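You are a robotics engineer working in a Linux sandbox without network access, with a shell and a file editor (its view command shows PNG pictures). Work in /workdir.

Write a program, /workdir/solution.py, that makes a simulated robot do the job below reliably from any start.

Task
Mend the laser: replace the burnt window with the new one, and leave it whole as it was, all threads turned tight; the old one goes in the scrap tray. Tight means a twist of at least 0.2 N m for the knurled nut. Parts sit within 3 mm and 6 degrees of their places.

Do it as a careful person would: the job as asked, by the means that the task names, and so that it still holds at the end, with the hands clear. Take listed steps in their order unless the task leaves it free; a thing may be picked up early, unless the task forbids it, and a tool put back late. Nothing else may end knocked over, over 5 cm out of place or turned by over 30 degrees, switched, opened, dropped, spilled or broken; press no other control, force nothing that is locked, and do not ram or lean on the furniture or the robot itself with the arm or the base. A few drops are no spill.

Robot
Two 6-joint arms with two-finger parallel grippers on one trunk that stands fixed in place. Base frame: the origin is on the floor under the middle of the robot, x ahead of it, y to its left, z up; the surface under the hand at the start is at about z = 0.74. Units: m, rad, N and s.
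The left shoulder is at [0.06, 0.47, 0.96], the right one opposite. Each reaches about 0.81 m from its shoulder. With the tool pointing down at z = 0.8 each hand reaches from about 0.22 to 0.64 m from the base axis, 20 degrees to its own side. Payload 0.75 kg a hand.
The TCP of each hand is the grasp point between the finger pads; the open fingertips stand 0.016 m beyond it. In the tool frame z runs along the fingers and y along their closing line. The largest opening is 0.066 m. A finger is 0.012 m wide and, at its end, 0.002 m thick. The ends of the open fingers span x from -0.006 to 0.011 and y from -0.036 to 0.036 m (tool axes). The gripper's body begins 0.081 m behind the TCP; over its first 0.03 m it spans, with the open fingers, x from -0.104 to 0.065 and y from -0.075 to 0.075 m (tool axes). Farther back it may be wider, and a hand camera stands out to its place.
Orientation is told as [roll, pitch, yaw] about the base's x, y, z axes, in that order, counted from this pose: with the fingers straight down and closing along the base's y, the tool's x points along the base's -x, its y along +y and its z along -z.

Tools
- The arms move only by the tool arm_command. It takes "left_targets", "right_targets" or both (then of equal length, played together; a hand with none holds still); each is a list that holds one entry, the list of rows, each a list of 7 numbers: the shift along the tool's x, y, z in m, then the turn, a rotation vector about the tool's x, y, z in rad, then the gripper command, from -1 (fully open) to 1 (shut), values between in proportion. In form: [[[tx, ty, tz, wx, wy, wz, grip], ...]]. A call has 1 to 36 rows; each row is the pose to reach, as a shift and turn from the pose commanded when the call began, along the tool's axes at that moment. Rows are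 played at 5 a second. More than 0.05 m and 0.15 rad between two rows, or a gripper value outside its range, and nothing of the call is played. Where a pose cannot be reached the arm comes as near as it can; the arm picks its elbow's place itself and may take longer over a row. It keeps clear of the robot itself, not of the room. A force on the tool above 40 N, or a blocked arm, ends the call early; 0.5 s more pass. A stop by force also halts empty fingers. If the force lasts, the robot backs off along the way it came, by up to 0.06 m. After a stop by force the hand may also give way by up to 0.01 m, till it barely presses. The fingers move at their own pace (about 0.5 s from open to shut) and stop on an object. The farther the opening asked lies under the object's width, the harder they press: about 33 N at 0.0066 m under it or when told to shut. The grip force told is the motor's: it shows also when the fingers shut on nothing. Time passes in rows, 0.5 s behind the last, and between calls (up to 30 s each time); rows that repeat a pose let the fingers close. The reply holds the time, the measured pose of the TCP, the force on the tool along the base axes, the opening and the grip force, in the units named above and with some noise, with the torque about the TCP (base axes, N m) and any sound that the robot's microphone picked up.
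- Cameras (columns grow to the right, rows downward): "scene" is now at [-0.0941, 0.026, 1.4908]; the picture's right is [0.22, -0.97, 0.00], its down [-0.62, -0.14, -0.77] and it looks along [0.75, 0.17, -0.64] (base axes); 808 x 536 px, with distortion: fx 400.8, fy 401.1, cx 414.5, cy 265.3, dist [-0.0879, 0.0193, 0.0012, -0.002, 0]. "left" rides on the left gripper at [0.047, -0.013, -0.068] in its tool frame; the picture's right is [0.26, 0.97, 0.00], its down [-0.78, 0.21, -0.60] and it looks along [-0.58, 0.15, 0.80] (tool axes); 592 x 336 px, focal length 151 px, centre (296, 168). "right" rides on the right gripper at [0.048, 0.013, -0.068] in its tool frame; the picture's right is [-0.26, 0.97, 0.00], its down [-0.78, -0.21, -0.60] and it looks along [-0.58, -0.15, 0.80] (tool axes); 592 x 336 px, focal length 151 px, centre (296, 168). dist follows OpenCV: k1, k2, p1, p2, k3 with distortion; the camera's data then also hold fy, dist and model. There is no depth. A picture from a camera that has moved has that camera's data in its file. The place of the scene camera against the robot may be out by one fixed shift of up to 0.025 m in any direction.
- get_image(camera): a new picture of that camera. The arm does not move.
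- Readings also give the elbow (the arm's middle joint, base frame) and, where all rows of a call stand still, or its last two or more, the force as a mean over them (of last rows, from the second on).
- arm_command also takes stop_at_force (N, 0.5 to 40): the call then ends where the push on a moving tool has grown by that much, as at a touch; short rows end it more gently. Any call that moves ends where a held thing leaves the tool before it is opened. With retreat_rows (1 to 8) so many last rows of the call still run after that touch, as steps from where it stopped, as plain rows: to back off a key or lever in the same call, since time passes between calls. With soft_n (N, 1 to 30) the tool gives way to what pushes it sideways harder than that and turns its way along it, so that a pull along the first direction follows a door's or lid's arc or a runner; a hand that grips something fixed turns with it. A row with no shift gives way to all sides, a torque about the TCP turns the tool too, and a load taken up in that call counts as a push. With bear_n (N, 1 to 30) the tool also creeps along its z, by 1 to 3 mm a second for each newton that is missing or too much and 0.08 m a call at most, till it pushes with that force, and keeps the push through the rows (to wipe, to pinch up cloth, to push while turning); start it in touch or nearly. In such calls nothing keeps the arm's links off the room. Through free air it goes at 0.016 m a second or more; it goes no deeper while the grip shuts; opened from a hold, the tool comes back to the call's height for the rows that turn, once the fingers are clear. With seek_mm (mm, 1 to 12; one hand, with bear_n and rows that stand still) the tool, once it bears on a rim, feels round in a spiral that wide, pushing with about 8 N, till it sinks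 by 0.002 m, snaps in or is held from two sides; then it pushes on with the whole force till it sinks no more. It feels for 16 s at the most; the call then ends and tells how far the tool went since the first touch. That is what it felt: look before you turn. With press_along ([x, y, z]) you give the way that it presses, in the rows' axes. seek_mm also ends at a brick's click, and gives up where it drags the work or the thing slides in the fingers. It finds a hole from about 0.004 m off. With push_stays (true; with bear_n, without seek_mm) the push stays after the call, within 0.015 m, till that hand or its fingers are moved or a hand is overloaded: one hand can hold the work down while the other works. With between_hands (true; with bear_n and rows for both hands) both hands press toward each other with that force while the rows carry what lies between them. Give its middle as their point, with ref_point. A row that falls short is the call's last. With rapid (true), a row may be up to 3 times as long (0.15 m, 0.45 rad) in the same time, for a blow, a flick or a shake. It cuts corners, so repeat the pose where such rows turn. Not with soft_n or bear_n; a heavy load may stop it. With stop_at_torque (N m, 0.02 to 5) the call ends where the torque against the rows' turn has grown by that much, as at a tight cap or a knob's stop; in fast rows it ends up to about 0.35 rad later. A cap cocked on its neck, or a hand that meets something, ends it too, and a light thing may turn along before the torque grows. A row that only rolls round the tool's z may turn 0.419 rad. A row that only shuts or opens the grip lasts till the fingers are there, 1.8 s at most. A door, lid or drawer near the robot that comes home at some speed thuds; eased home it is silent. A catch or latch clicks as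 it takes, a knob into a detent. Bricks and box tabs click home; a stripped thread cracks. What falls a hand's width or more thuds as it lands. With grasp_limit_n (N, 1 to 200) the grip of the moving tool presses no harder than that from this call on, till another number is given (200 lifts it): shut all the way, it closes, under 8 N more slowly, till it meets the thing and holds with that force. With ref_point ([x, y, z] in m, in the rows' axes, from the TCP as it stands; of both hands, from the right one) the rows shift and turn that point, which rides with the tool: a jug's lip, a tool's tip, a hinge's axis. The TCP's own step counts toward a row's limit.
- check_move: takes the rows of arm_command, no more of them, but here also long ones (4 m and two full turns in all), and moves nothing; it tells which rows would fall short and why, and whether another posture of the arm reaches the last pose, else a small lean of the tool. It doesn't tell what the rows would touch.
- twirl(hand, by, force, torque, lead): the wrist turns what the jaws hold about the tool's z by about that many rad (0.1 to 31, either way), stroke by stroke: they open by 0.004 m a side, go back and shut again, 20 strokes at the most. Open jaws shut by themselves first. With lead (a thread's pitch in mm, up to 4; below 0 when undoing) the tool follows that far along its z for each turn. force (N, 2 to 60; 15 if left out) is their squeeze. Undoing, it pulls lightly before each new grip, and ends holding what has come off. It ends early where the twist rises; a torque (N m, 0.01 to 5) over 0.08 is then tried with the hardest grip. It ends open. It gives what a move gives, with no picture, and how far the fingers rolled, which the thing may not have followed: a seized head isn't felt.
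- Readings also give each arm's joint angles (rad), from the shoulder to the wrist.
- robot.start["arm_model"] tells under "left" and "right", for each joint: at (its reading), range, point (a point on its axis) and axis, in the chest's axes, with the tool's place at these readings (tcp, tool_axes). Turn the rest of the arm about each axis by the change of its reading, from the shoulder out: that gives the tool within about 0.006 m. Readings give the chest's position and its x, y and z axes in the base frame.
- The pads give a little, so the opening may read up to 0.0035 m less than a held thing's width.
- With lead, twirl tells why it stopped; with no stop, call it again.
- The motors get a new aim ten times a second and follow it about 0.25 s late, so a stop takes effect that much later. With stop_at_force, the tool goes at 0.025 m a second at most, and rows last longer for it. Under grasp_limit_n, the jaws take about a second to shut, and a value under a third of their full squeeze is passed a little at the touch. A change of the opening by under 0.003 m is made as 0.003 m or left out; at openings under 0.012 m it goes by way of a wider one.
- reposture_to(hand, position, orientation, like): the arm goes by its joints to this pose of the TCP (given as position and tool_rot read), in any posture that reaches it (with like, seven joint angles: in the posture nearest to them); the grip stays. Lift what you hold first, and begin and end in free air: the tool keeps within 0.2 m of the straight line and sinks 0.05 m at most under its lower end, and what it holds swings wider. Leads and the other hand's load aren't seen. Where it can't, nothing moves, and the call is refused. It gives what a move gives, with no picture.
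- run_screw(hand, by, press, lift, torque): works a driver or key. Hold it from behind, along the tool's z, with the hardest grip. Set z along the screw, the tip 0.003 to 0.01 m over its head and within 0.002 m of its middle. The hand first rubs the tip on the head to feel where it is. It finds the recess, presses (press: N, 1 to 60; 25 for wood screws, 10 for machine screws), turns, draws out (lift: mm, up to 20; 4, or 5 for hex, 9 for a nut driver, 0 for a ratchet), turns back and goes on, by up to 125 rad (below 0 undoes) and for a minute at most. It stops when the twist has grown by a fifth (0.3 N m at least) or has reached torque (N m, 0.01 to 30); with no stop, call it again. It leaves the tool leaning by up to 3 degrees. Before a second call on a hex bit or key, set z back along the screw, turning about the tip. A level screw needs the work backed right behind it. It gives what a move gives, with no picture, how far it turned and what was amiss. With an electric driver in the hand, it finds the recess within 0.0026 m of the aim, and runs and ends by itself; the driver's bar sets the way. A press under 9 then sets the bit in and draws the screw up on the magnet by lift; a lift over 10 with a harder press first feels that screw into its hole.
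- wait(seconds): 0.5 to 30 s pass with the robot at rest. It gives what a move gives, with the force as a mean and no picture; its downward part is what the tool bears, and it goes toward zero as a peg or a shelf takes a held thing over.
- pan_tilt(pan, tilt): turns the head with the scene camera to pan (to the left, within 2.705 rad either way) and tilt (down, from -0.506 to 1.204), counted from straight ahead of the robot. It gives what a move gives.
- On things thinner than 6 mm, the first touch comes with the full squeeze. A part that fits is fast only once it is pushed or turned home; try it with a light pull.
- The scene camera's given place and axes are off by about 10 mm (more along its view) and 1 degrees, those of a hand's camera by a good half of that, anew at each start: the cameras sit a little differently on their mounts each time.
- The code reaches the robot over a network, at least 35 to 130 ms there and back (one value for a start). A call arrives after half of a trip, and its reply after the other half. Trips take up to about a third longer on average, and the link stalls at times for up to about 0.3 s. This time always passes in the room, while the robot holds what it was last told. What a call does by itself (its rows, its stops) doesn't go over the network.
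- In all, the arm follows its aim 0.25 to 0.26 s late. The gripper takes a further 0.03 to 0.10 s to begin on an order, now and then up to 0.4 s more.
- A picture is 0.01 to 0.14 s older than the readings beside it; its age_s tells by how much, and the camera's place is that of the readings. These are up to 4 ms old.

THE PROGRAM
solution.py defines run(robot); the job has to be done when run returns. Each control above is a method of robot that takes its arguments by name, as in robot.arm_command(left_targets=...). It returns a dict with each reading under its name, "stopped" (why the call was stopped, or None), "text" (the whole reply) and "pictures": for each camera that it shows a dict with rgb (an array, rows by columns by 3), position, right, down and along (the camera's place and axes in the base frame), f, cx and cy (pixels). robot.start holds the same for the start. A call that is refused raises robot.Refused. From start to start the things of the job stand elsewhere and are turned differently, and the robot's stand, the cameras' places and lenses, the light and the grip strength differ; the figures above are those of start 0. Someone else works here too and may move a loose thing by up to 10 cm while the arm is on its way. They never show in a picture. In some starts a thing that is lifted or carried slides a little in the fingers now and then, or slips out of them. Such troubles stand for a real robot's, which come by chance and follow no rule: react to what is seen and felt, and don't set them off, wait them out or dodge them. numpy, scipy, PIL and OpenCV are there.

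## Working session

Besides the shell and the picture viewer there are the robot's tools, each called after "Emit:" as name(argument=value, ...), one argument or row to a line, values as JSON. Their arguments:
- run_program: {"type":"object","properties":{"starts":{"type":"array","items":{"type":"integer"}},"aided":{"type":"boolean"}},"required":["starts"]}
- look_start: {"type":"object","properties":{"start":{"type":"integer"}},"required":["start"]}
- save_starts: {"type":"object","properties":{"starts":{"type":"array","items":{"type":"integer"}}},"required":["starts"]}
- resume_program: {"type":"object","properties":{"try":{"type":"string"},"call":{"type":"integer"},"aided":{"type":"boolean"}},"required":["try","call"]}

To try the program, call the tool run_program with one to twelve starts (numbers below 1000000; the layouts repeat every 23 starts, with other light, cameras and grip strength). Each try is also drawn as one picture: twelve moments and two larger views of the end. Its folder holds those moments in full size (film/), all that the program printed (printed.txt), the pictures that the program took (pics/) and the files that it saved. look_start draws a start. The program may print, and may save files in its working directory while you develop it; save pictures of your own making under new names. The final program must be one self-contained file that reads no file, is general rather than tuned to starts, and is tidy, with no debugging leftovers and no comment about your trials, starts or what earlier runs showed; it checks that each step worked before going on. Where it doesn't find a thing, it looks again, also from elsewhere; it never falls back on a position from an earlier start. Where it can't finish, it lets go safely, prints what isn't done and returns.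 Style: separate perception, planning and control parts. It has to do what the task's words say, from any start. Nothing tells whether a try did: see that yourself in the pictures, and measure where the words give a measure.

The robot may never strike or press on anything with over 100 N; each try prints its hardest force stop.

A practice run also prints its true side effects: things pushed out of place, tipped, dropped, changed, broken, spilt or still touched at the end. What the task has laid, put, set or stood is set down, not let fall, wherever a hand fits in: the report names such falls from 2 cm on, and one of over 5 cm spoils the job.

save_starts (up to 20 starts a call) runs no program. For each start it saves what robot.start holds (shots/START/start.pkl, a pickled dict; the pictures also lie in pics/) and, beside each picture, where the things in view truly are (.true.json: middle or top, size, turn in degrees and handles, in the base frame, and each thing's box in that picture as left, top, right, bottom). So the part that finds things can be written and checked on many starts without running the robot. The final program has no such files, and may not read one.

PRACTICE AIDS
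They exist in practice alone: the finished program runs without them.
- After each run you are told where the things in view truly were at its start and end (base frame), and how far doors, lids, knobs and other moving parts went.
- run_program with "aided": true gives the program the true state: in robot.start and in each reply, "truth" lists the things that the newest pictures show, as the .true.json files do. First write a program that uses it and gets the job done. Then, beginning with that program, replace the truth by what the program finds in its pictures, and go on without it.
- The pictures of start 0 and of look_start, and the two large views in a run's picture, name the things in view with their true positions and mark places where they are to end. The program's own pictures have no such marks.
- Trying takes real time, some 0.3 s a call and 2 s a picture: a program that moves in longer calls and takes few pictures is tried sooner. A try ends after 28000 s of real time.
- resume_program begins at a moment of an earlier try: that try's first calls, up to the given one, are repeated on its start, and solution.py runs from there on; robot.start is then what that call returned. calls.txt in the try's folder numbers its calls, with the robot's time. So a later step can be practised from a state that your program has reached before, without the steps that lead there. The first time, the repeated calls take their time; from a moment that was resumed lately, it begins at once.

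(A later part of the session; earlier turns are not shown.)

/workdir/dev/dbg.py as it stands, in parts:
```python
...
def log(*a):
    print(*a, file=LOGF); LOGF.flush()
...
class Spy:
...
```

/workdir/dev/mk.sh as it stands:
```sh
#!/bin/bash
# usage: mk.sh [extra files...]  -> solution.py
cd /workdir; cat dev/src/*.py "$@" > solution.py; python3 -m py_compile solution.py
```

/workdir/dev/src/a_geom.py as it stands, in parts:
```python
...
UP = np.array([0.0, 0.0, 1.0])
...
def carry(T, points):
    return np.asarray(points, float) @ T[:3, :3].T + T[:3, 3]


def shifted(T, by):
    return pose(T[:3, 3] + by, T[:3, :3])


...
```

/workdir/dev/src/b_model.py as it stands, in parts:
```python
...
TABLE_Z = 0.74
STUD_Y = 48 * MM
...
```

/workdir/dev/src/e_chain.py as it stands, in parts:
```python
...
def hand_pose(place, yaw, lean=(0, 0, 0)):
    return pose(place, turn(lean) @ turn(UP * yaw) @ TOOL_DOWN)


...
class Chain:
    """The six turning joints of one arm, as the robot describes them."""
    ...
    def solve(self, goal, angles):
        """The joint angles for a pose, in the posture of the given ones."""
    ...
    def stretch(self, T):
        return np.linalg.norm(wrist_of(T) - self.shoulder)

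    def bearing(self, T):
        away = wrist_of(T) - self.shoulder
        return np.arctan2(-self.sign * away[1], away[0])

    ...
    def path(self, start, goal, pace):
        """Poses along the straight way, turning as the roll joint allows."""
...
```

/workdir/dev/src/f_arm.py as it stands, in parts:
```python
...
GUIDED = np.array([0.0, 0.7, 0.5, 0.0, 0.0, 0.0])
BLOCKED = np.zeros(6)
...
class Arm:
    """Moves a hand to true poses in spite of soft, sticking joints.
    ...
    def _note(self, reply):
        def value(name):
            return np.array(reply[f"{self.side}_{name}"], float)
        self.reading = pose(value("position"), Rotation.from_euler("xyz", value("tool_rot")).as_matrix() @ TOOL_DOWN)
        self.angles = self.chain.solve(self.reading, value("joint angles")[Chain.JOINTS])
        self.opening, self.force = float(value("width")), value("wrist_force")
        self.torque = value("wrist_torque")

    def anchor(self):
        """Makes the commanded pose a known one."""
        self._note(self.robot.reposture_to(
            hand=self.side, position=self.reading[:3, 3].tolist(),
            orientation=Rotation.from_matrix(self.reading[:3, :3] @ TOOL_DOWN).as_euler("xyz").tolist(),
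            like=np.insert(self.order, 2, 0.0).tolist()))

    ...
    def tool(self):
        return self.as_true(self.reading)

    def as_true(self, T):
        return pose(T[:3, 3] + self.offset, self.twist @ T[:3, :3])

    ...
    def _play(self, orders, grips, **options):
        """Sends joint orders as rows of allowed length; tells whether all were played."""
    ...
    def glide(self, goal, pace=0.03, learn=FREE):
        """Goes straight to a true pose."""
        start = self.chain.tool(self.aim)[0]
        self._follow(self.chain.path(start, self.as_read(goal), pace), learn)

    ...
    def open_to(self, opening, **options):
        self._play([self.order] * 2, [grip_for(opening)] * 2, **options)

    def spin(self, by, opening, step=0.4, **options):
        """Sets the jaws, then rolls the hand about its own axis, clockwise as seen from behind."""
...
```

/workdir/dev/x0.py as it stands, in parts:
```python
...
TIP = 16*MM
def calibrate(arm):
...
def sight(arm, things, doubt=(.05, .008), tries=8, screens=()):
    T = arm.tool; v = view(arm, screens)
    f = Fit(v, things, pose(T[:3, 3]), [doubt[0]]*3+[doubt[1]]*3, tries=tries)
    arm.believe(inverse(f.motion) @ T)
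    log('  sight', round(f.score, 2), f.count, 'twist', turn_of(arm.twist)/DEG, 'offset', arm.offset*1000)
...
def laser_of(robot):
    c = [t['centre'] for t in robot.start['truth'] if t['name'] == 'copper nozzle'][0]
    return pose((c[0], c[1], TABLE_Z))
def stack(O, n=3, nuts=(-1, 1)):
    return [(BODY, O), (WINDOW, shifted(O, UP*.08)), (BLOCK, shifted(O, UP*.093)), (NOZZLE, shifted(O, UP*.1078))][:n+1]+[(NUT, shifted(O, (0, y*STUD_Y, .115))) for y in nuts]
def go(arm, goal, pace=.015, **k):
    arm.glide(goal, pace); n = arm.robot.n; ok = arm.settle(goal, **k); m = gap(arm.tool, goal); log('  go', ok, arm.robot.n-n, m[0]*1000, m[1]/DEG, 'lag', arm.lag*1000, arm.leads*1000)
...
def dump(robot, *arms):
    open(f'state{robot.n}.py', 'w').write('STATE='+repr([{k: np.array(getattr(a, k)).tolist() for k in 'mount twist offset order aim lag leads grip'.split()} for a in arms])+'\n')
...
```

```bash
cd /workdir; ls runs/002_start1/pics runs/004_start0/pics runs/005_start0/pics runs/015_start0/pics| grep png | tr '\n' ' '; cat dev/mont.py dev/zoom.py; python3 dev/mont.py /tmp/m.png 3 1 runs/014_start0/pics/{196,201,205,209,216,244}_left.png
```

```text
000_left.png 000_right.png 000_scene.png 000_left.png 000_right.png 000_scene.png 005_scene.png 007_right.png 009_right.png 012_right.png 014_right.png 016_right.png 018_right.png 021_right.png 023_right.png 025_right.png 027_right.png 030_right.png 032_right.png 034_right.png 036_right.png 039_right.png 041_right.png 043_right.png 000_left.png 000_right.png 000_scene.png 005_left.png 007_left.png 009_left.png 011_left.png 014_left.png 016_left.png 018_left.png 020_left.png 023_left.png 025_left.png 027_left.png 029_left.png 032_left.png 034_left.png 036_left.png 038_left.png 041_left.png 042_scene.png 197_left.png 204_left.png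 218_left.png import sys
from PIL import Image, ImageDraw
def mont(files, out, cols=2, scale=1.0, crop=None):
    ims=[Image.open(f).convert('RGB') for f in files]
    if crop: ims=[i.crop(crop) for i in ims]
    ims=[i.resize((int(i.width*scale),int(i.height*scale)),Image.BICUBIC) for i in ims]
    w=max(i.width for i in ims); h=max(i.height for i in ims)
    rows=(len(ims)+cols-1)//cols
    W=Image.new('RGB',(w*cols,h*rows))
    for k,i in enumerate(ims):
        ImageDraw.Draw(i).text((3,3),files[k].split('/')[-1],fill=(0,255,0))
        W.paste(i,(w*(k%cols),h*(k//cols)))
    W.save(out)
if __name__=='__main__':
    out=sys.argv[1]; cols=int(sys.argv[2]); scale=float(sys.argv[3]); a=sys.argv[4:]
    crop=None
    if ',' in a[0]: crop=tuple(int(v) for v in a[0].split(',')); a=a[1:]
    mont(a,out,cols,scale,crop)
import sys, cv2, numpy as np
def zoom(f, x0,y0,x1,y1, s, grid=10, gamma=0.7):
    im=cv2.imread(f) if isinstance(f,str) else f
    im=(255*(im/255.)**gamma).astype(np.uint8)
    c=cv2.resize(im[y0:y1,x0:x1],None,fx=s,fy=s,interpolation=cv2.INTER_CUBIC)
    if grid:
      for x in range((x0+grid-1)//grid*grid,x1,grid):
        X=int((x-x0+.5)*s); cv2.line(c,(X,0),(X,8),(0,255,0),1); 
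        if x%(2*grid)==0: cv2.putText(c,str(x),(X-12,20),0,0.4,(0,255,0),1)
        for y in range((y0+grid-1)//grid*grid,y1,grid): cv2.circle(c,(X,int((y-y0+.5)*s)),1,(0,255,0),-1)
      for y in range((y0+grid-1)//grid*grid,y1,grid):
        Y=int((y-y0+.5)*s); cv2.putText(c,str(y),(0,Y+4),0,0.4,(0,255,0),1)
    return c
if __name__=='__main__':
    a=sys.argv
    cv2.imwrite(a[1],zoom(a[2],*map(int,a[3:8])))
```

View /tmp/m.png

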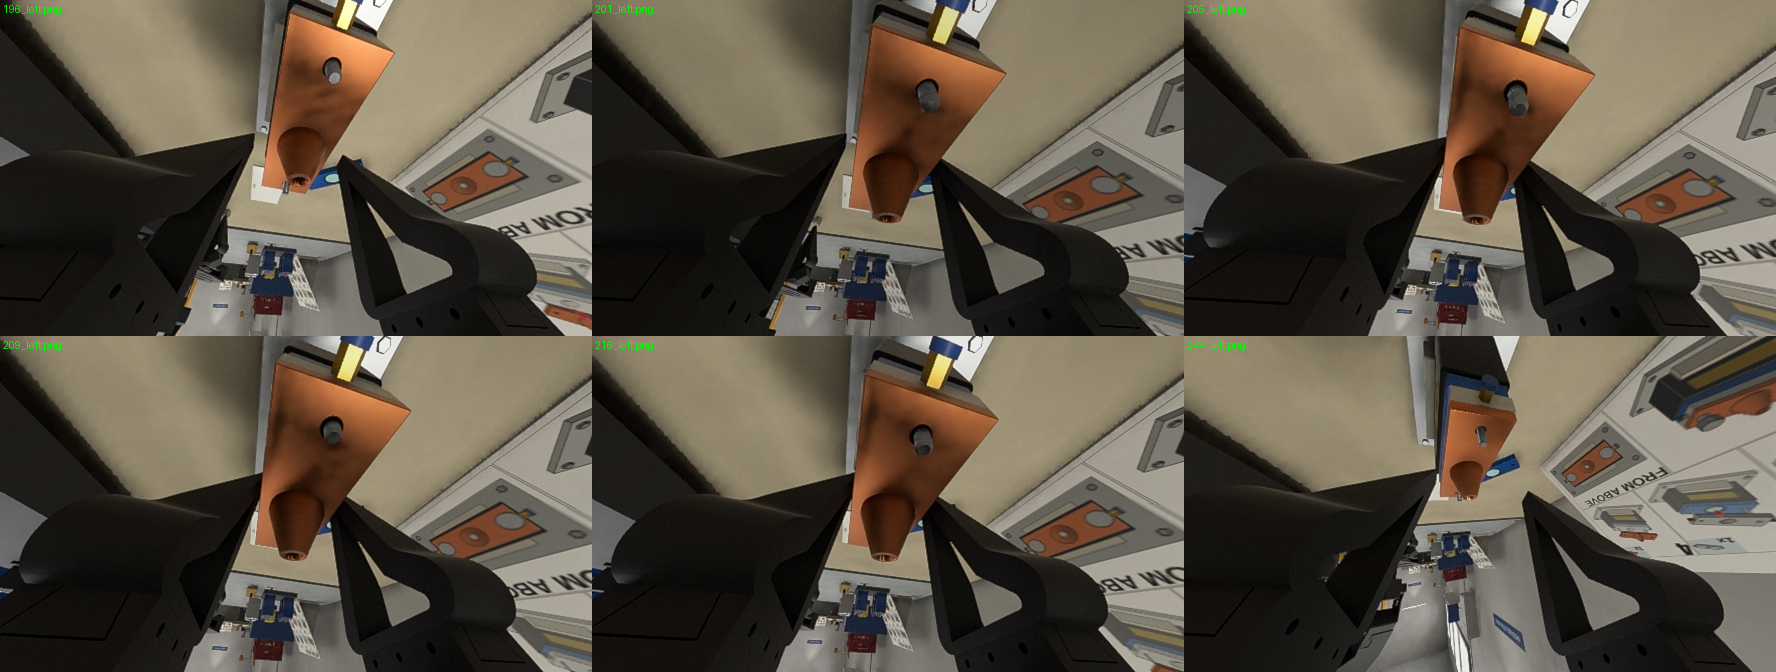

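```bash
cd /workdir; python3 dev/mont.py /tmp/m.png 1 4 330,60,600,230 runs/004_start0/pics/005_scene.png
```

```text
(no output)
```

View /tmp/m.png

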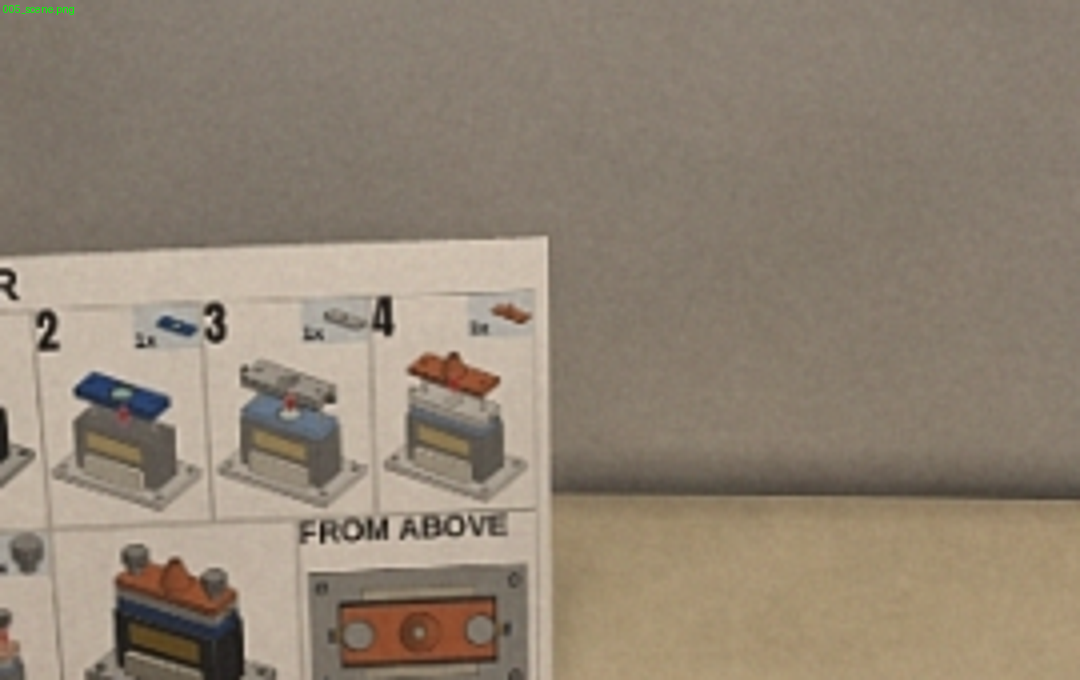

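```bash
cd /workdir; cat >> dev/x0.py <<'EOF'
def stroke_yaw(arm, place, way):
    """yaw at which a stroke of `way` (+ clockwise) is centred on the roll joint's range"""
    T = hand_pose(place, 0)
    roll = arm.chain.sign*way*1.55
    return arm.chain.sign*(roll-arm.chain.bearing(T))
def set_down(arm, goal):
    for depth in (.003, .006, .009, .012):
        arm.glide(shifted(goal, -UP*depth), .003, BLOCKED)
        above = arm.tool[2, 3]-goal[2, 3]+depth
        log('  down', depth, round(above*1000, 1), arm.force)
        if above > .0035: return
def undo(arm, O, y, things):
    c = carry(O, (0, y*STUD_Y, .126+TIP))
    yaw = stroke_yaw(arm, c, -1)
    arm.open_to(.05)
    go(arm, hand_pose(c+UP*.06, yaw), .03, near=.003, height=.004)
    sight(arm, things)
    go(arm, hand_pose(c+UP*.025, yaw)); sight(arm, things, (.01, .002), 2)
    T = hand_pose(c, yaw)
    go(arm, T, .006)
    for r in range(4):
        for k in range(7):
            if k: arm.spin(3.1, .038)
            arm.open_to(0); arm.spin(-3.1, 0)
            if k < 6: arm.open_to(.038)
        z = arm.tool[2, 3]; aim = arm.as_true(arm.chain.tool(arm.aim)[0])
        arm.glide(shifted(aim, UP*.010), .003, BLOCKED)
        rose = arm.tool[2, 3]-z; log('  rose', rose*1000)
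        if rose > .005: break
        arm.glide(aim, .003, BLOCKED); arm.open_to(.038); arm.spin(3.1, .038)
    arm.glide(shifted(aim, UP*.04), .005, GUIDED)
def park_nut(arm, xy):
    yaw = arm.chain.sign*h
    arm.glide(hand_pose((*xy, .93), yaw))
    T = hand_pose((*xy, TABLE_Z+.005+TIP), yaw)
    go(arm, shifted(T, UP*.012), .02, near=.003, height=.003)
    set_down(arm, T); arm.open_to(.04); arm.open_to(.06)
    arm.glide(shifted(T, UP*.04), .008); arm.glide(shifted(T, UP*.2))
EOF
cat > dev/x1.py <<'EOF'
def run(robot):
    robot = Spy(robot)
    L, R = Arm(robot, 'left'), Arm(robot, 'right')
    L.anchor(); R.anchor()
    O = laser_of(robot)
    R.glide(hand_pose((0.30, -0.36, 1.0), 0)); calibrate(L); L.glide(hand_pose((0.30, 0.36, 1.0), 0)); calibrate(R)
    undo(R, O, -1, stack(O)); park_nut(R, (.32, -.14)); R.glide(hand_pose((0.30, -0.36, 1.0), 0))
    undo(L, O, 1, stack(O, 3, (1,))); park_nut(L, (.43, .15))
    dump(robot, L, R)
    robot.get_image(camera='scene')
EOF
dev/mk.sh dev/dbg.py dev/x0.py dev/x1.py
```

```text
(no output)
```

Emit:
run_program(
  starts=[0],
  aided=true,
)

```text
start 0: the program ran to its end; ended at 440 s after 244 calls; force stops 0; side effects: none; picture: runs/018_start0/film.png
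truly, at the start (base frame, m): new window middle [0.55, -0.143, 0.746], turned 44.0 degrees; air jet block middle [0.443, 0.01, 0.84], turned -90.0 degrees; copper nozzle middle [0.443, 0.01, 0.865], turned -90.0 degrees; knurled nut middle [0.443, 0.058, 0.868], turned -90.0 degrees; knurled nut middle [0.443, -0.038, 0.868], turned -90.0 degrees; burnt window middle [0.443, 0.01, 0.826], turned -90.0 degrees; scrap tray top [0.448, 0.28, 0.744], turned -90.0 degrees; clean pad middle [0.428, -0.24, 0.742], turned -90.0 degrees; scrap tray middle [0.448, 0.28, 0.755], turned -90.0 degrees
truly, at the end (base frame, m): new window middle [0.551, -0.143, 0.746], turned 44.0 degrees; air jet block middle [0.443, 0.01, 0.84], turned -90.0 degrees; copper nozzle middle [0.443, 0.01, 0.865], turned -90.0 degrees; knurled nut middle [0.42, 0.13, 0.753], turned -39.0 degrees; knurled nut middle [0.697, -0.157, 0.753], turned -62.0 degrees; burnt window middle [0.443, 0.01, 0.826], turned -90.0 degrees; scrap tray top [0.448, 0.28, 0.744], turned -90.0 degrees; scrap tray middle [0.448, 0.28, 0.755], turned -90.0 degrees; clean pad middle [0.428, -0.24, 0.742], turned -90.0 degrees; leaflet middle [0.751, 0.091, 0.873], turned -86.0 degrees
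```

```bash
cd /workdir; grep -v "^#" runs/018_start0/log.txt | cut -c1-200; grep -n "rose" -B8 -A28 runs/018_start0/log.txt | cut -c1-190 | head -60
```

```text
mount 0.9919901327092651 [ 52.  -15.  -71.3]
mount 0.962163034974271 [ 42.7   9.4 -66.3]
  go True 2 [-0.3 -0.3  0.1] [-0.6  0.6 -0.1] lag [ -0.6   0.   13.    0.2 -15.2  -0.4] [-59.9 -12.2]
  sight 0.67 463 twist [ 1.1 -1.7 -1.4] offset [-1.5  5.7 -1. ]
  go True 2 [-0.6  0.1 -0.6] [-0.2 -0.   0. ] lag [-2.6 -0.   1.3  1.2 -4.3 -2.3] [-59.9  -2.1]
  sight 0.68 399 twist [ 1.  -2.1 -1.2] offset [-2.2  5.  -0.2]
  go True 5 [0.2 0.9 1.1] [ 0.1 -0.1 -0. ] lag [-0.1 -0.  -0.9 -2.2 -1.6  2.9] [-66.8 -10.3]
  rose 0.09999999999998899
  rose -1.6999999999999238
  rose -2.6000000000000467
  rose -2.0999999999999908
  go True 0 [-1.1  0.3 -2.4] [-0.1  0.3  0.3] lag [ 2.6  0.   0.7  0.3 -2.   1.2] [-45.1  -5.5]
  down 0.003 -0.1 [ 0.5 -0.2  4.8]
  down 0.006 1.8 [-1.3 -4.3 10.3]
  down 0.009 4.8 [-5.1 -8.6 16.5]
  go True 1 [ 0.1 -0.2  3.3] [-0.4 -0.4 -0.1] lag [ 1.5 -0.  -8.  -0.7 -1.6 -4.5] [-40.8   1.1]
  sight 0.81 583 twist [ 0.6 -0.4 -0.4] offset [ 0.   0.6 -1.3]
  go False 8 [-1.2 -0.2 -0.3] [ 0.1  0.2 -0.1] lag [-0.1 -0.  -8.6  4.9  1.5  1.6] [-50.9   1.1]
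  sight 0.8 534 twist [ 0.6  0.1 -0.5] offset [ 0.5  1.  -0.5]
  go True 1 [0.7 0.3 0.4] [ 0.3 -0.   0.1] lag [ 1.4  0.  -5.   0.4 -2.1  4.8] [-50.9   1.1]
  rose 0.300000000000078
  rose 17.100000000000005
  go True 0 [-1.7  0.6 -0.1] [-0.  -0.1 -0.4] lag [-1.1 -0.  -2.7  1.1 -4.8  2.4] [-48.5  -2.6]
  down 0.003 0.2 [ 2.6 -1.9  4.5]
  down 0.006 0.7 [-4.9  4.5  8.6]
  down 0.009 3.6 [-5.2  6.2 11.6]
54-#47 t73 arm r 9r [ 0.1 -0.  -0. ] g-0.15  p[446.  -43.3 887.5] r[ -1.5   0.8 -39.2] F[2.9 3.3 0.8] T[1. 1. 1.] w37.6 gf0.1  
55-#48 t75 arm r 2r [0. 0. 0.] g1.00  p[445.6 -43.7 887.5] r[ -1.7   0.8 -39.4] F[-8.  -9.4  0.4] T[ 29. -21.  -3.] w24.7 gf33.2  
56-#49 t77 arm r 9r [ 0.1 -0.  -0. ] g1.00  p[444.6 -43.2 888. ] r[  1.8  -1.  137.7] F[15.2 18.   8.4] T[-46.  53.  -7.] w24.7 gf32.8  
57-#50 t79 arm r 2r [0. 0. 0.] g-0.15  p[444.4 -43.4 886.2] r[  1.8  -1.  138. ] F[1.6 2.2 0.6] T[-7. 12. -2.] w37.6 gf0.0  
58-#51 t81 arm r 9r [ 0.1 -0.  -0. ] g-0.15  p[445.  -44.2 885.4] r[ -1.8   0.8 -39.2] F[-8.8 -8.9 -3.3] T[ 27. -21.   6.] w37.6 gf0.0  
59-#52 t82 arm r 2r [0. 0. 0.] g1.00  p[445.  -43.5 887.3] r[ -1.8   0.8 -39.2] F[-19.1 -19.5  -3.8] T[ 35. -26.   0.] w24.3 gf32.9  
60-#53 t85 arm r 9r [ 0.1 -0.  -0. ] g1.00  p[444.6 -43.2 887.7] r[  1.8  -0.9 137.6] F[0.4 1.3 0.1] T[ 8.  3. -8.] w24.3 gf33.2  
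61-#54 t87 arm r 5r [-0.2  1.6  6. ] g1.00  p[444.7 -43.  887.8] r[  2.2  -0.8 138.2] F[-14.5 -15.4  -0.3] T[ 36. -54.  -3.] w24.3 gf33.7  
62:  rose 0.09999999999998899
63-#55 t88 arm r 4r [-0.1 -1.7 -6.3] g1.00  p[444.6 -43.2 887.6] r[  2.   -0.8 138.2] F[15.7 18.2  9.3] T[-54.  46.   1.] w24.3 gf33.0  
64-#56 t90 arm r 2r [0. 0. 0.] g-0.15  p[444.5 -43.7 885.9] r[  2.2  -0.8 138.2] F[-7.4 -8.9 -3.7] T[ 25. -17.   0.] w38.4 gf0.0  
65-#57 t92 arm r 9r [ 0.1 -0.  -0. ] g-0.15  p[445.3 -43.1 886.6] r[ -1.8   0.8 -38.8] F[4.6 5.1 0.6] T[-13.   1.   1.] w38.4 gf0.0  
66-#58 t93 arm r 2r [0. 0. 0.] g1.00  p[445.  -43.4 886.7] r[ -2.    0.8 -39.3] F[-15.  -15.9  -0.7] T[ 41. -34.   2.] w24.3 gf33.5  
67-#59 t96 arm r 9r [ 0.1 -0.  -0. ] g1.00  p[445.1 -43.6 887.1] r[  1.8  -0.8 137.6] F[-11.5 -13.   -0.1] T[ 4. 13. -4.] w24.3 gf33.0  
68-#60 t98 arm r 2r [0. 0. 0.] g-0.15  p[444.7 -44.2 884.7] r[  1.9  -0.8 138. ] F[10.9 11.8  2. ] T[-24.  31.   1.] w38.4 gf0.0  
69-#61 t100 arm r 9r [ 0.1 -0.  -0. ] g-0.15  p[445.3 -43.6 886.5] r[ -1.6   0.8 -38.6] F[ 0.8  2.2 -1. ] T[-6. -6. -1.] w38.4 gf0.2  
70-#62 t101 arm r 2r [0. 0. 0.] g1.00  p[445.2 -43.7 886.7] r[ -1.7   0.8 -39.3] F[-15.1 -15.9  -2.1] T[ 40. -39.   5.] w23.9 gf33.0  
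71-#63 t104 arm r 9r [ 0.1 -0.  -0. ] g1.00  p[444.8 -43.2 887.2] r[  1.8  -0.9 137.6] F[-0.2  0.9  0. ] T[-10.  45.  -2.] w23.9 gf32.9  
72-#64 t105 arm r 2r [0. 0. 0.] g-0.15  p[445.7 -42.6 891.3] r[  1.5  -0.9 138.3] F[1.  0.9 1.7] T[-20.  25.   2.] w38.0 gf0.0  
73-#65 t107 arm r 9r [ 0.1 -0.  -0. ] g-0.15  p[445.8 -43.1 887.6] r[ -1.6   0.8 -39.1] F[-2.2 -0.7 -1.2] T[-6.  2.  5.] w38.0 gf0.1  
74-#66 t108 arm r 2r [0. 0. 0.] g1.00  p[445.4 -43.6 887.7] r[ -1.8   0.8 -39.1] F[-11.4 -11.8  -0.9] T[ 33. -25.  -2.] w23.9 gf33.0  
75-#67 t111 arm r 9r [ 0.1 -0.  -0. ] g1.00  p[445.1 -43.2 888.4] r[  1.8  -0.9 137.5] F[7.  8.1 4.4] T[ 9. 12. -1.] w23.9 gf33.0  
76-#68 t113 arm r 2r [0. 0. 0.] g-0.15  p[445.  -43.3 888.3] r[  1.8  -0.9 137.8] F[2.2 2.1 0.9] T[-9. 16.  3.] w38.0 gf0.1  
77-#69 t115 arm r 9r [ 0.1 -0.  -0. ] g-0.15  p[445.3 -43.1 886.5] r[ -1.7   0.9 -38.6] F[-9.7 -9.9 -3.9] T[ 29. -20.   0.] w38.0 gf0.0  
78-#70 t116 arm r 2r [0. 0. 0.] g1.00  p[445.1 -43.2 886.7] r[ -1.8   0.8 -39.3] F[-14.8 -15.6  -1. ] T[ 43. -39.   7.] w24.3 gf33.4  
79-#71 t119 arm r 9r [ 0.1 -0.  -0. ] g1.00  p[445.1 -43.2 887. ] r[  1.8  -0.8 137.5] F[-5.3 -7.   0. ] T[ 20. -22.  -3.] w24.3 gf32.8  
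80-#72 t120 arm r 2r [0. 0. 0.] g-0.15  p[444.6 -43.7 885.2] r[  1.9  -0.8 137.9] F[6.6 7.1 0.7] T[-16.  21.   1.] w38.4 gf0.1  
81-#73 t123 arm r 9r [ 0.1 -0.  -0. ] g-0.15  p[446.4 -41.6 892.8] r[ -1.1   0.8 -38.5] F[-14.8 -16.3  -3.7] T[ 21. -30.   0.] w38.4 gf0.1  
82-#74 t124 arm r 2r [0. 0. 0.] g1.00  p[445.4 -43.6 892.8] r[ -1.6   0.9 -39. ] F[5.  6.2 6.8] T[-20.   4.   4.] w24.3 gf32.9  
83-#75 t127 arm r 9r [ 0.1 -0.  -0. ] g1.00  p[444.7 -43.4 893. ] r[  1.7  -1.  137.6] F[10.4 10.9 10.3] T[-23.  21.  -3.] w24.3 gf33.1  
84-#76 t128 arm r 2r [0. 0. 0.] g-0.15  p[444.5 -43.5 891.6] r[  1.8  -1.  138. ] F[10.8 11.2  3.3] T[-23.  27.   3.] w38.4 gf0.0  
85-#77 t131 arm r 9r [ 0.1 -0.  -0. ] g-0.15  p[445.5 -43.3 888.4] r[ -1.5   0.8 -39.2] F[ 9.9 10.4  1.5] T[-26.  19.   4.] w38.4 gf0.1  
86-#78 t132 arm r 2r [0. 0. 0.] g1.00  p[445.4 -43.5 887.1] r[ -1.6   0.8 -39.3] F[-14.7 -14.7  -0.9] T[ 47. -36.  -3.] w24.3 gf33.0  
87-#79 t135 arm r 9r [ 0.1 -0.  -0. ] g1.00  p[445.  -42.7 889.6] r[  1.8  -0.8 137.9] F[-15.2 -15.   -3.8] T[ 28. -19.  -3.] w24.3 gf33.8  
88-#80 t137 arm r 2r [0. 0. 0.] g-0.15  p[444.5 -43.1 888.8] r[  1.9  -0.8 138.2] F[10.8 12.5  3.1] T[-24.  30.   4.] w38.4 gf0.0  
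89-#81 t139 arm r 9r [ 0.1 -0.  -0. ] g-0.15  p[445.7 -42.4 889. ] r[ -1.5   0.7 -38.7] F[ 3.4  3.6 -0.9] T[ 6.  8. -2.] w38.4 gf0.1  
90-#82 t140 arm r 2r [0. 0. 0.] g1.00  p[445.4 -43.4 888.9] r[ -1.7   0.7 -39.3] F[7.4 8.1 4.2] T[-5.  3.  4.] w24.3 gf32.9  
91-#83 t143 arm r 9r [ 0.1 -0.  -0. ] g1.00  p[445.1 -42.9 891.6] r[  1.8  -0.9 138. ] F[-19.6 -21.   -5.2] T[ 23. -13.   0.] w24.3 gf33.1  
92-#84 t144 arm r 5r [0.1 1.9 6.3] g1.00  p[445.1 -43.2 889.9] r[  2.2  -0.8 138.3] F[-17.6 -19.2  -3.5] T[ 23. -28.  -3.] w24.3 gf33.0  
93:  rose -1.6999999999999238
94-#85 t146 arm r 4r [-0.1 -1.7 -6.3] g1.00  p[445.2 -43.3 888.8] r[  1.9  -0.8 138.3] F[16.1 17.2  8.3] T[-39.  31.   3.] w24.3 gf33.6  
95-#86 t148 arm r 2r [0. 0. 0.] g-0.15  p[444.8 -43.5 887. ] r[  2.   -0.8 138.3] F[-7.5 -8.7 -4.2] T[ 30. -16.   1.] w38.4 gf0.1  
96-#87 t150 arm r 9r [ 0.1 -0.  -0. ] g-0.15  p[445.5 -43.1 888.2] r[ -1.7   0.7 -39.1] F[ -9.1 -10.   -3.9] T[ 21. -15.   1.] w38.4 gf0.1  
97-#88 t152 arm r 2r [0. 0. 0.] g1.00  p[445.4 -43.3 888.4] r[ -1.7   0.7 -39.2] F[-6.9 -8.  -0.6] T[ 17. -12.   2.] w24.7 gf32.9  
98-#89 t154 arm r 9r [ 0.1 -0.  -0. ] g1.00  p[445.1 -43.2 889. ] r[  1.9  -0.8 137.7] F[-3.9 -4.4 -0.2] T[  2. -13.  -1.] w24.7 gf32.7  
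99-#90 t155 arm r 2r [0. 0. 0.] g-0.15  p[445.7 -42.7 889.3] r[  1.6  -0.8 138.3] F[10.6 11.4  4. ] T[-23.  32.   2.] w37.6 gf0.0  
100-#91 t158 arm r 9r [ 0.1 -0.  -0. ] g-0.15  p[445.7 -43.3 887. ] r[ -1.7   0.7 -38.7] F[-2.8 -2.7 -2.4] T[ 3. -8.  1.] w37.6 gf0.1  
101-#92 t159 arm r 2r [0. 0. 0.] g1.00  p[445.6 -43.4 887.2] r[ -1.7   0.7 -39.2] F[ -8.6 -11.    0.5] T[ 27. -23.  -1.] w24.7 gf33.2  
102-#93 t161 arm r 9r [ 0.1 -0.  -0. ] g1.00  p[444.6 -42.8 889.2] r[  1.8  -0.8 137.9] F[ 8.9 10.5  3. ] T[-33.  22.  -1.] w24.7 gf32.9  
103-#94 t163 arm r 2r [0. 0. 0.] g-0.15  p[444.5 -43.2 887.4] r[  1.9  -0.8 138. ] F[-2.8 -2.3 -1.4] T[ 4.  3. -3.] w37.6 gf0.0  
104-#95 t165 arm r 9r [ 0.1 -0.  -0. ] g-0.15  p[445.2 -42.8 887.5] r[ -1.7   0.8 -38.8] F[-6.7 -7.7 -3.4] T[ 20. -17.   0.] w37.6 gf0.1  
105-#96 t166 arm r 2r [0. 0. 0.] g1.00  p[445.1 -42.9 887.7] r[ -1.8   0.8 -39.2] F[-9.7 -9.8  0.4] T[ 25. -18.   2.] w24.7 gf33.0  
106-#97 t169 arm r 9r [ 0.1 -0.  -0. ] g1.00  p[445.5 -43.3 891.7] r[  1.8  -0.8 137.7] F[-18.3 -20.9  -6.5] T[ 24. -11.   1.] w24.7 gf32.6  
107-#98 t171 arm r 2r [0. 0. 0.] g-0.15  p[446.2 -43.1 892.4] r[  1.6  -0.8 138. ] F[10.4 10.3  2.7] T[-27.  29.   4.] w37.6 gf0.1  
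108-#99 t174 arm r 9r [ 0.1 -0.  -0. ] g-0.15  p[446.3 -42.4 890.7] r[ -1.3   0.9 -39.1] F[6.7 7.5 2.9] T[-26.  19.   4.] w37.6 gf0.1  
109-#100 t175 arm r 2r [0. 0. 0.] g1.00  p[445.4 -42.9 889.7] r[ -1.7   0.9 -39.2] F[-17.5 -18.8   0.6] T[ 28. -16.  -1.] w24.7 gf32.9  
110-#101 t177 arm r 9r [ 0.1 -0.  -0. ] g1.00  p[445.1 -43.  889.9] r[  1.8  -0.9 137.6] F[-10.5 -11.   -0.1] T[ 17. -18.   0.] w24.7 gf33.2  
111-#102 t179 arm r 2r [0. 0. 0.] g-0.15  p[445.1 -43.4 888.8] r[  1.9  -0.9 138. ] F[-3.4 -4.7 -1.3] T[4. 4. 1.] w37.6 gf0.1  
112-#103 t181 arm r 9r [ 0.1 -0.  -0. ] g-0.15  p[445.9 -42.7 887.8] r[ -1.6   0.8 -38.7] F[-7.3 -8.2 -3. ] T[ 34. -18.  -2.] w37.6 gf0.0  
113-#104 t183 arm r 2r [0. 0. 0.] g1.00  p[445.8 -43.2 888.1] r[ -1.7   0.8 -39.2] F[-12.9 -12.1   0.7] T[ 23. -21.   1.] w24.3 gf33.0  
```

View /workdir/runs/018_start0/film.png

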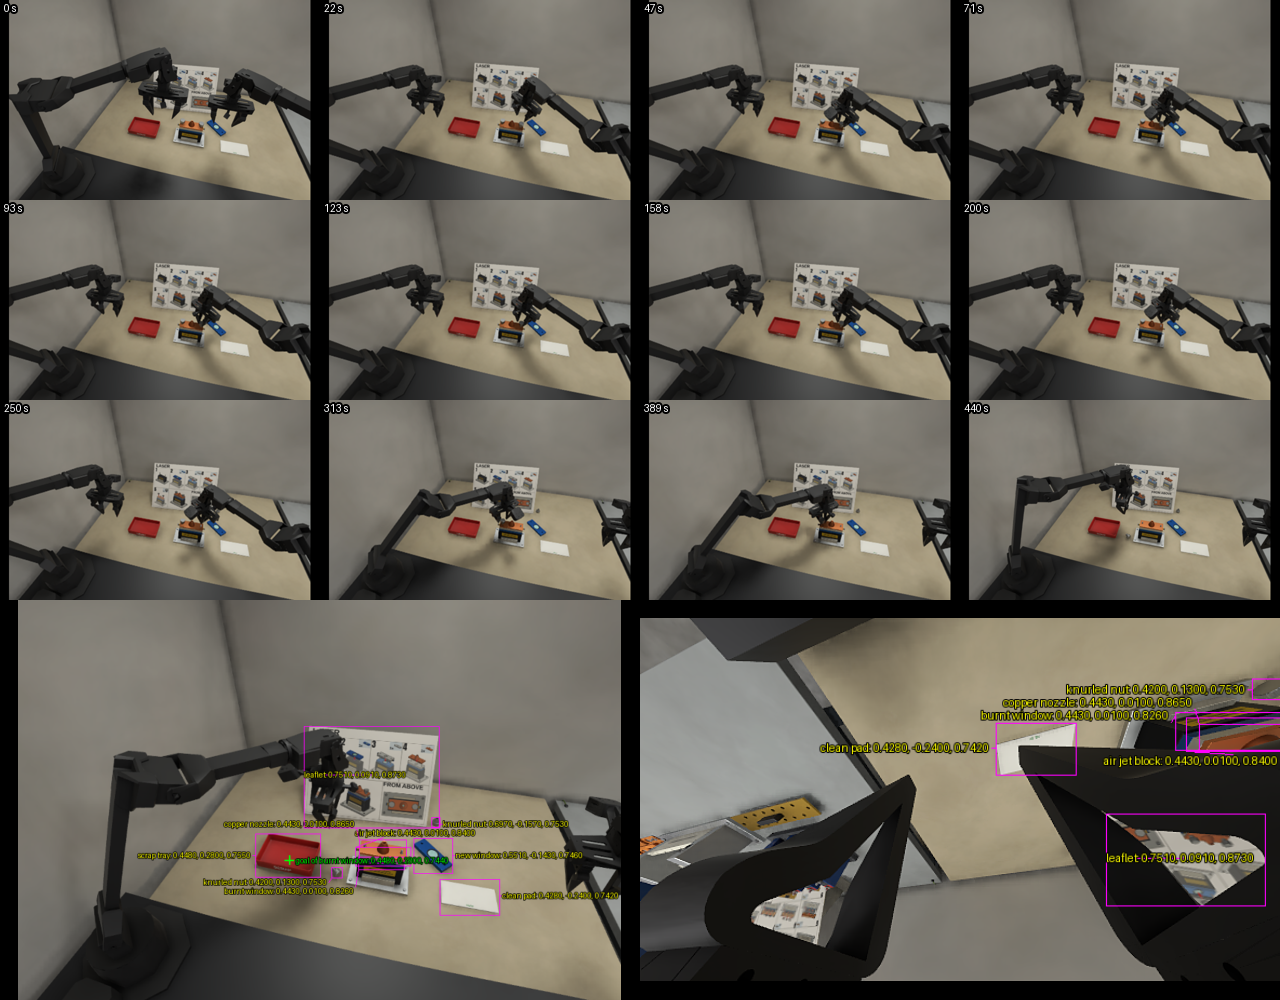

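```bash
cd /workdir; f=runs/018_start0/log.txt; n=$(grep -n "rose -2.09" $f | cut -d: -f1); sed -n "$((n-1)),$((n+17))p" $f | cut -c1-150; echo; n=$(grep -n "rose 17" $f | cut -d: -f1); sed -n "$((n-2)),$((n+17))p" $f | cut -c1-150; python3 dev/mont.py /tmp/m.png 1 4 320,220,560,360 runs/018_start0/pics/*scene.png; ls runs/018_start0/pics
```

```text
#144 t259 arm r 5r [0.1 1.9 6.3] g1.00  p[444.5 -43.3 889.4] r[  2.4  -0.9 138.2] F[-17.5 -19.3  -2.9] T[ 27. -27.  -2.] w0.0 gf25.9  
  rose -2.0999999999999908
#145 t261 arm r 4r [-0.1 -1.7 -6.3] g1.00  p[445.2 -43.  884.7] r[  2.2  -0.9 138.3] F[14.1 15.4  2.2] T[-31.  22.  -2.] w0.0 gf26.0  
#146 t262 arm r 2r [0. 0. 0.] g-0.15  p[445.  -43.6 883.2] r[  2.3  -0.9 138.3] F[-5.5 -4.8 -1.7] T[ 22. -13.   3.] w38.0 gf0.1  
#147 t265 arm r 9r [ 0.1 -0.  -0. ] g-0.15  p[445.2 -43.8 882.7] r[ -2.3   0.9 -38.7] F[ 3.4  5.6 -0.7] T[-2.  7.  1.] w38.0 gf0.0  
#148 t270 arm r 25r [  0.8  -1.3 -56.2] g-0.15  p[446.2 -42.5 933.4] r[  0.5  -0.8 137.7] F[ 8.3  8.5 -1.8] T[ 16. -12.  -2.] w38.0 gf0.0  
#149 t275 arm r 19r [-14.5  98.8   4. ] g-0.15  p[ 371.2 -108.2  930.9] r[-0.6  1.5 -1. ] F[ 6.1  5.9 -2.6] T[ 16. -14.   1.] w38.0 gf0.0  
#150 t278 arm r 12r [ 47.1 -40.5  -0.7] g-0.15  p[ 322.4 -147.9  935.4] r[ -1.7  -0.6 -88.8] F[ 9.8 10.7  0.7] T[-35.  18.   1.] w38.0 gf0.0  
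#151 t281 arm r 9r [ -1.8   0.4 175.6] g-0.15  p[ 323.3 -145.3  775.6] r[ -1.8  -0.9 -89.1] F[2.2 0.9 4.5] T[-31.  19.   8.] w38.0 gf0.1  
  go True 0 [-1.1  0.3 -2.4] [-0.1  0.3  0.3] lag [ 2.6  0.   0.7  0.3 -2.   1.2] [-45.1  -5.5]
#152 t282 arm r 5r [ 0.2 -0.2 16.8] g-0.15  p[ 320.9 -146.1  758.1] r[ -2.1  -1.2 -88.9] F[ 0.5 -0.2  4.8] T[-30.  25.  -1.] w38.0 gf0.1  
  down 0.003 -0.1 [ 0.5 -0.2  4.8]
#153 t283 arm r 2r [0.1 0.1 3. ] g-0.15  p[ 320.6 -146.7  757. ] r[ -2.1  -1.4 -88.9] F[-1.3 -4.3 10.3] T[-23.  17. -12.] w38.0 gf0.0  
  down 0.006 1.8 [-1.3 -4.3 10.3]
#154 t284 arm r 1r [0.  0.1 3. ] g-0.15  p[ 320.8 -146.7  757. ] r[ -2.1  -1.3 -88.9] F[-5.1 -8.6 16.5] T[-29.   6. -17.] w37.6 gf0.1  
  down 0.009 4.8 [-5.1 -8.6 16.5]
#155 t286 arm r 2r [0. 0. 0.] g-0.21  p[ 319.7 -146.5  756.8] r[ -2.1  -1.6 -88.9] F[-1.3 -0.5  2. ] T[ 25. -11.  -5.] w40.3 gf0.1  
#156 t287 arm r 2r [0. 0. 0.] g-0.82  p[ 318.7 -146.2  756.9] r[ -2.3  -1.6 -88.9] F[-0.4  2.   2.8] T[-20.   2.   1.] w59.7 gf0.1  
#157 t290 arm r 8r [  3.5   1.5 -65.8] g-0.82  p[ 318.9 -146.1  800.1] r[ -2.   -1.1 -88.8] F[-0.7 -0.9 -7.9] T[ 33. -17.  -8.] w60.4 gf0.0  

#232 t420 arm l 9r [-0. -0.  0.] g1.00  p[442.5  56.7 872.7] r[-0.2  0.3 41.5] F[ 15.3 -16.1   7.4] T[20.  5. -4.] w20.9 gf33.2  
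#233 t421 arm l 5r [  0.2  -3.3 -39.4] g1.00  p[441.7  57.3 889.8] r[-0.7  0.2 42.5] F[ 5.1 -6.9 -5.4] T[-15. -21.  -1.] w20.9 gf33.2  
  rose 17.100000000000005
#234 t423 arm l 6r [  0.1   1.  -15.4] g1.00  p[440.5  57.9 916.1] r[ 0.   0.2 42.5] F[-7.2  6.9 -6. ] T[-15. -22.  -1.] w20.9 gf32.7  
#235 t426 arm l 8r [-53.1  72.8 -25.2] g1.00  p[430.6 144.4 936.3] r[-0.9  1.2 90.1] F[ 14.7 -13.8   0.1] T[21. 17. -6.] w20.9 gf33.0  
#236 t428 arm l 9r [-12.6  10.  184.5] g1.00  p[431.2 148.4 773.6] r[ 0.   0.6 90.9] F[ 1.  -1.5  2.8] T[20. 14. -5.] w20.9 gf33.0  
  go True 0 [-1.7  0.6 -0.1] [-0.  -0.1 -0.4] lag [-1.1 -0.  -2.7  1.1 -4.8  2.4] [-48.5  -2.6]
#237 t430 arm l 6r [-0.4  0.8 14.5] g1.00  p[429.9 149.5 758.7] r[-0.3  0.8 90.9] F[ 2.6 -1.9  4.5] T[13. 24.  1.] w20.9 gf33.1  
  down 0.003 0.2 [ 2.6 -1.9  4.5]
#238 t431 arm l 2r [-0.  0.  3.] g1.00  p[429.6 149.7 756.2] r[-0.2  0.7 90.9] F[-4.9  4.5  8.6] T[11. 28.  1.] w20.9 gf33.1  
  down 0.006 0.7 [-4.9  4.5  8.6]
#239 t432 arm l 1r [-0.1  0.   3. ] g1.00  p[429.7 149.7 756.1] r[-0.2  0.7 90.9] F[-5.2  6.2 11.6] T[19. 37. -5.] w20.9 gf32.9  
  down 0.009 3.6 [-5.2  6.2 11.6]
#240 t434 arm l 2r [0. 0. 0.] g-0.21  p[430.1 149.9 756.4] r[-0.4  0.6 90.8] F[-1.6  1.8  0. ] T[-8. -4.  3.] w39.9 gf0.1  
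#241 t435 arm l 2r [0. 0. 0.] g-0.82  p[429.2 150.2 756.5] r[-0.1  0.5 90.9] F[-5.7  4.3  0.5] T[-15. -27.  -5.] w60.0 gf0.0  
#242 t438 arm l 8r [  5.6  -5.4 -71.7] g-0.82  p[428.  150.7 798.9] r[ 0.1  0.5 90.9] F[ 0.   0.6 -7.6] T[-12. -22.  -4.] w60.0 gf0.2  
#243 t439 arm l 6r [   2.8   -1.  -161.6] g-0.82  p[429.1 149.  962.4] r[-0.2  0.8 90.4] F[ 2.3 -0.9 -6.1] T[-10. -18.  -4.] w60.0 gf0.1  
#244 image scene
000_left.json
000_left.png
000_right.json
000_right.png
000_scene.json
000_scene.png
007_left.json
007_left.png
013_right.json
013_right.png
021_right.json
021_right.png
025_right.json
025_right.png
199_left.json
199_left.png
209_left.json
209_left.png
286_scene.json
286_scene.png
```

```bash
cd /workdir; cat > /tmp/k.py <<'EOF'
import sys,pickle; sys.path.insert(0,'/workdir')
exec(''.join(open(f'/workdir/dev/src/{n}').read() for n in ['a_geom.py','b_model.py','c_view.py','e_chain.py']))
np.set_printoptions(precision=1,suppress=True,linewidth=200)
st=pickle.load(open('/workdir/shots/0/start.pkl','rb'))
L,R=Chain(st,'left'),Chain(st,'right')
print(L.points*1000, L.range.T)
def q(c,T): return c.solve(T,np.array([c.bearing(T),.6,1.2,0,1.3,c.roll(T)]))
for nm,c,xy,yaw,lean in [('A L',L,(.443,.01),np.pi/2,(-.25,0,0)),('A L.12',L,(.443,.01),np.pi/2,(-.125,0,0)),('A R',R,(.443,.01),-np.pi/2,(.25,0,0)),('B L',L,(.493,.11),np.pi/2,(-.25,0,0)),('B L.12',L,(.493,.11),np.pi/2,(-.125,0,0)),('C L',L,(.443,.11),np.pi/2,(-.25,0,0)),('A Lnut',L,(.443,.058),0,(0,0,0)),('A Rnut',R,(.443,-.038),0,(0,0,0)),('B Rnut',L,(.493,.062),0,(0,0,0)),('C Rnut',L,(.443,.062),0,(0,0,0)),('table',L,(.33,.2),0,(0,0,0))]:
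    zs=np.array([.837,.85,.865,.88,.895]) if nm!='table' else np.array([.756,.77,.785,.80,.815])
    Ts=[hand_pose((*xy,z),yaw,lean) for z in zs]
    Q=np.array([q(c,T) for T in Ts])
    print(nm,'stretch',np.array([c.stretch(T) for T in Ts[::4]])*1000,'q0',Q[0].round(2).tolist(),'dsh',(Q[:,1]-Q[0,1])*1000,'del',(Q[:,2]-Q[0,2])*1000)
EOF
python3 /tmp/k.py
```

```text
[[  59.8  470.   912. ]
 [  59.8  470.   960. ]
 [ 117.8  370.3 1243.3]
 [ 216.8  200.1 1278. ]
 [ 266.3  115.  1295.4]
 [ 265.7  116.  1190.7]] [[-3.1 -1.8  0.  -3.1 -1.8 -3.1]
 [ 3.1  1.2  3.1  3.1  2.2  3.1]]
A L stretch [566.  576.1] q0 [0.82, 0.89, 0.93, 0.19, 1.15, 2.33] dsh [  0.  -14.6 -29.2 -41.3 -50.6] del [   0.   -16.5  -39.6  -67.2 -100. ]
A L.12 stretch [584.6 594.9] q0 [0.85, 0.98, 0.73, 0.09, 1.34, 2.4] dsh [  0.  -10.5 -19.3 -23.9 -23. ] del [   0.   -23.3  -56.4  -97.5 -149.3]
A R stretch [580.7 590.6] q0 [0.84, 0.97, 0.78, 0.18, 1.22, 2.37] dsh [  0.  -12.2 -23.4 -31.1 -34.6] del [   0.   -20.2  -48.9  -84.2 -127.5]
B L stretch [537.7 548.3] q0 [0.62, 0.77, 1.15, 0.23, 1.08, 2.1] dsh [  0.  -17.3 -35.5 -51.8 -66. ] del [  0.  -13.4 -31.9 -53.7 -79.1]
B L.12 stretch [552.8 563.6] q0 [0.66, 0.82, 1.04, 0.11, 1.21, 2.19] dsh [  0.  -15.5 -31.5 -45.3 -56.7] del [  0.  -15.6 -37.  -62.4 -92. ]
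C L stretch [498.3 509.7] q0 [0.68, 0.63, 1.41, 0.24, 0.95, 2.13] dsh [  0.  -20.  -41.5 -61.3 -79.3] del [  0.  -11.7 -27.7 -46.5 -68.1]
A Lnut stretch [567.9 578.6] q0 [0.82, 0.89, 0.91, 0.0, 1.35, 0.82] dsh [  0.  -13.6 -26.9 -37.6 -45.2] del [   0.   -18.3  -43.6  -73.8 -109.7]
A Rnut stretch [582.5 593. ] q0 [0.85, 0.97, 0.75, 0.0, 1.42, 0.84] dsh [  0.  -10.8 -20.1 -25.6 -26. ] del [   0.   -22.8  -54.9  -94.5 -143.6]
B Rnut stretch [600.  610.1] q0 [0.76, 1.11, 0.47, 0.0, 1.56, 0.75] dsh [ 0.   2.1 21.  63.2 42.6] del [   0.   -47.5 -135.2 -170.1 -170.1]
C Rnut stretch [565.  575.7] q0 [0.82, 0.87, 0.93, 0.0, 1.33, 0.82] dsh [  0.  -14.  -27.9 -39.2 -47.7] del [   0.   -17.7  -42.2  -71.3 -105.7]
table stretch [382.  385.9] q0 [0.78, 0.51, 1.97, 0.0, 0.66, 0.78] dsh [   0.   -36.4  -74.2 -110.6 -145.4] del [  0.   -0.4  -3.3  -8.7 -16.5]
```

```bash
cd /workdir; cat > dev/x1.py <<'EOF'
def run(robot):
    robot = Spy(robot)
    L, R = Arm(robot, 'left'), Arm(robot, 'right')
    L.anchor(); R.anchor()
    R.glide(hand_pose((0.30, -0.36, 1.0), 0))
    a = L
    T = hand_pose((.33, -.04, .88), -2.3)
    go(a, T, .03)
    base = a.order.copy(); base[1] = a.angles[1]+a.leads.mean(); q0 = a.angles.copy()
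    def show(tag): log('  ', tag, 'cmd', (a.order-q0)*1000, 'dev', (a.angles-a.order)*1000, 'q', (a.angles-q0)[:5]*1000)
    a._play([base]*2, [-1]*2); show('mid')
    for k in range(5): a._note(robot.wait(seconds=.5)); show('wait')
    for k in range(5): a._play([base], [-1]); show('noop')
    for k in range(3): a.spin(3.1, .066); show('spin'); a.spin(-3.1, .066); show('spin')
    for j, seq in ((1, list(range(12, 46, 3))+list(range(0, -48, -4))[4:]+[0]), (2, [3, 6, 9, 12, 15, 12, 9, 6, 3, 0, -3, -6, -9, 0])):
        for d in seq:
            a._play([base+d*.001*np.eye(6)[j]], [-1]); show(f'j{j}')
EOF
dev/mk.sh dev/dbg.py dev/x0.py dev/x1.py
```

```text
(no output)
```

Emit:
run_program(
  starts=[0],
  aided=true,
)

```text
start 0: the program ran to its end; ended at 69 s after 61 calls; force stops 0; side effects: none; picture: runs/019_start0/film.png
truly, at the start (base frame, m): new window middle [0.55, -0.143, 0.746], turned 44.0 degrees; air jet block middle [0.443, 0.01, 0.84], turned -90.0 degrees; copper nozzle middle [0.443, 0.01, 0.865], turned -90.0 degrees; knurled nut middle [0.443, 0.058, 0.868], turned -90.0 degrees; knurled nut middle [0.443, -0.038, 0.868], turned -90.0 degrees; burnt window middle [0.443, 0.01, 0.826], turned -90.0 degrees; scrap tray top [0.448, 0.28, 0.744], turned -90.0 degrees; clean pad middle [0.428, -0.24, 0.742], turned -90.0 degrees; scrap tray middle [0.448, 0.28, 0.755], turned -90.0 degrees
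truly, at the end (base frame, m): new window middle [0.55, -0.143, 0.746], turned 44.0 degrees; air jet block middle [0.443, 0.01, 0.84], turned -90.0 degrees; copper nozzle middle [0.443, 0.01, 0.865], turned -90.0 degrees; knurled nut middle [0.443, 0.058, 0.868], turned -90.0 degrees; knurled nut middle [0.443, -0.038, 0.868], turned -90.0 degrees; burnt window middle [0.443, 0.01, 0.826], turned -90.0 degrees; scrap tray top [0.448, 0.28, 0.744], turned -90.0 degrees; clean pad middle [0.428, -0.24, 0.742], turned -90.0 degrees; scrap tray middle [0.448, 0.28, 0.755], turned -90.0 degrees; leaflet middle [0.751, 0.091, 0.873], turned -86.0 degrees
```

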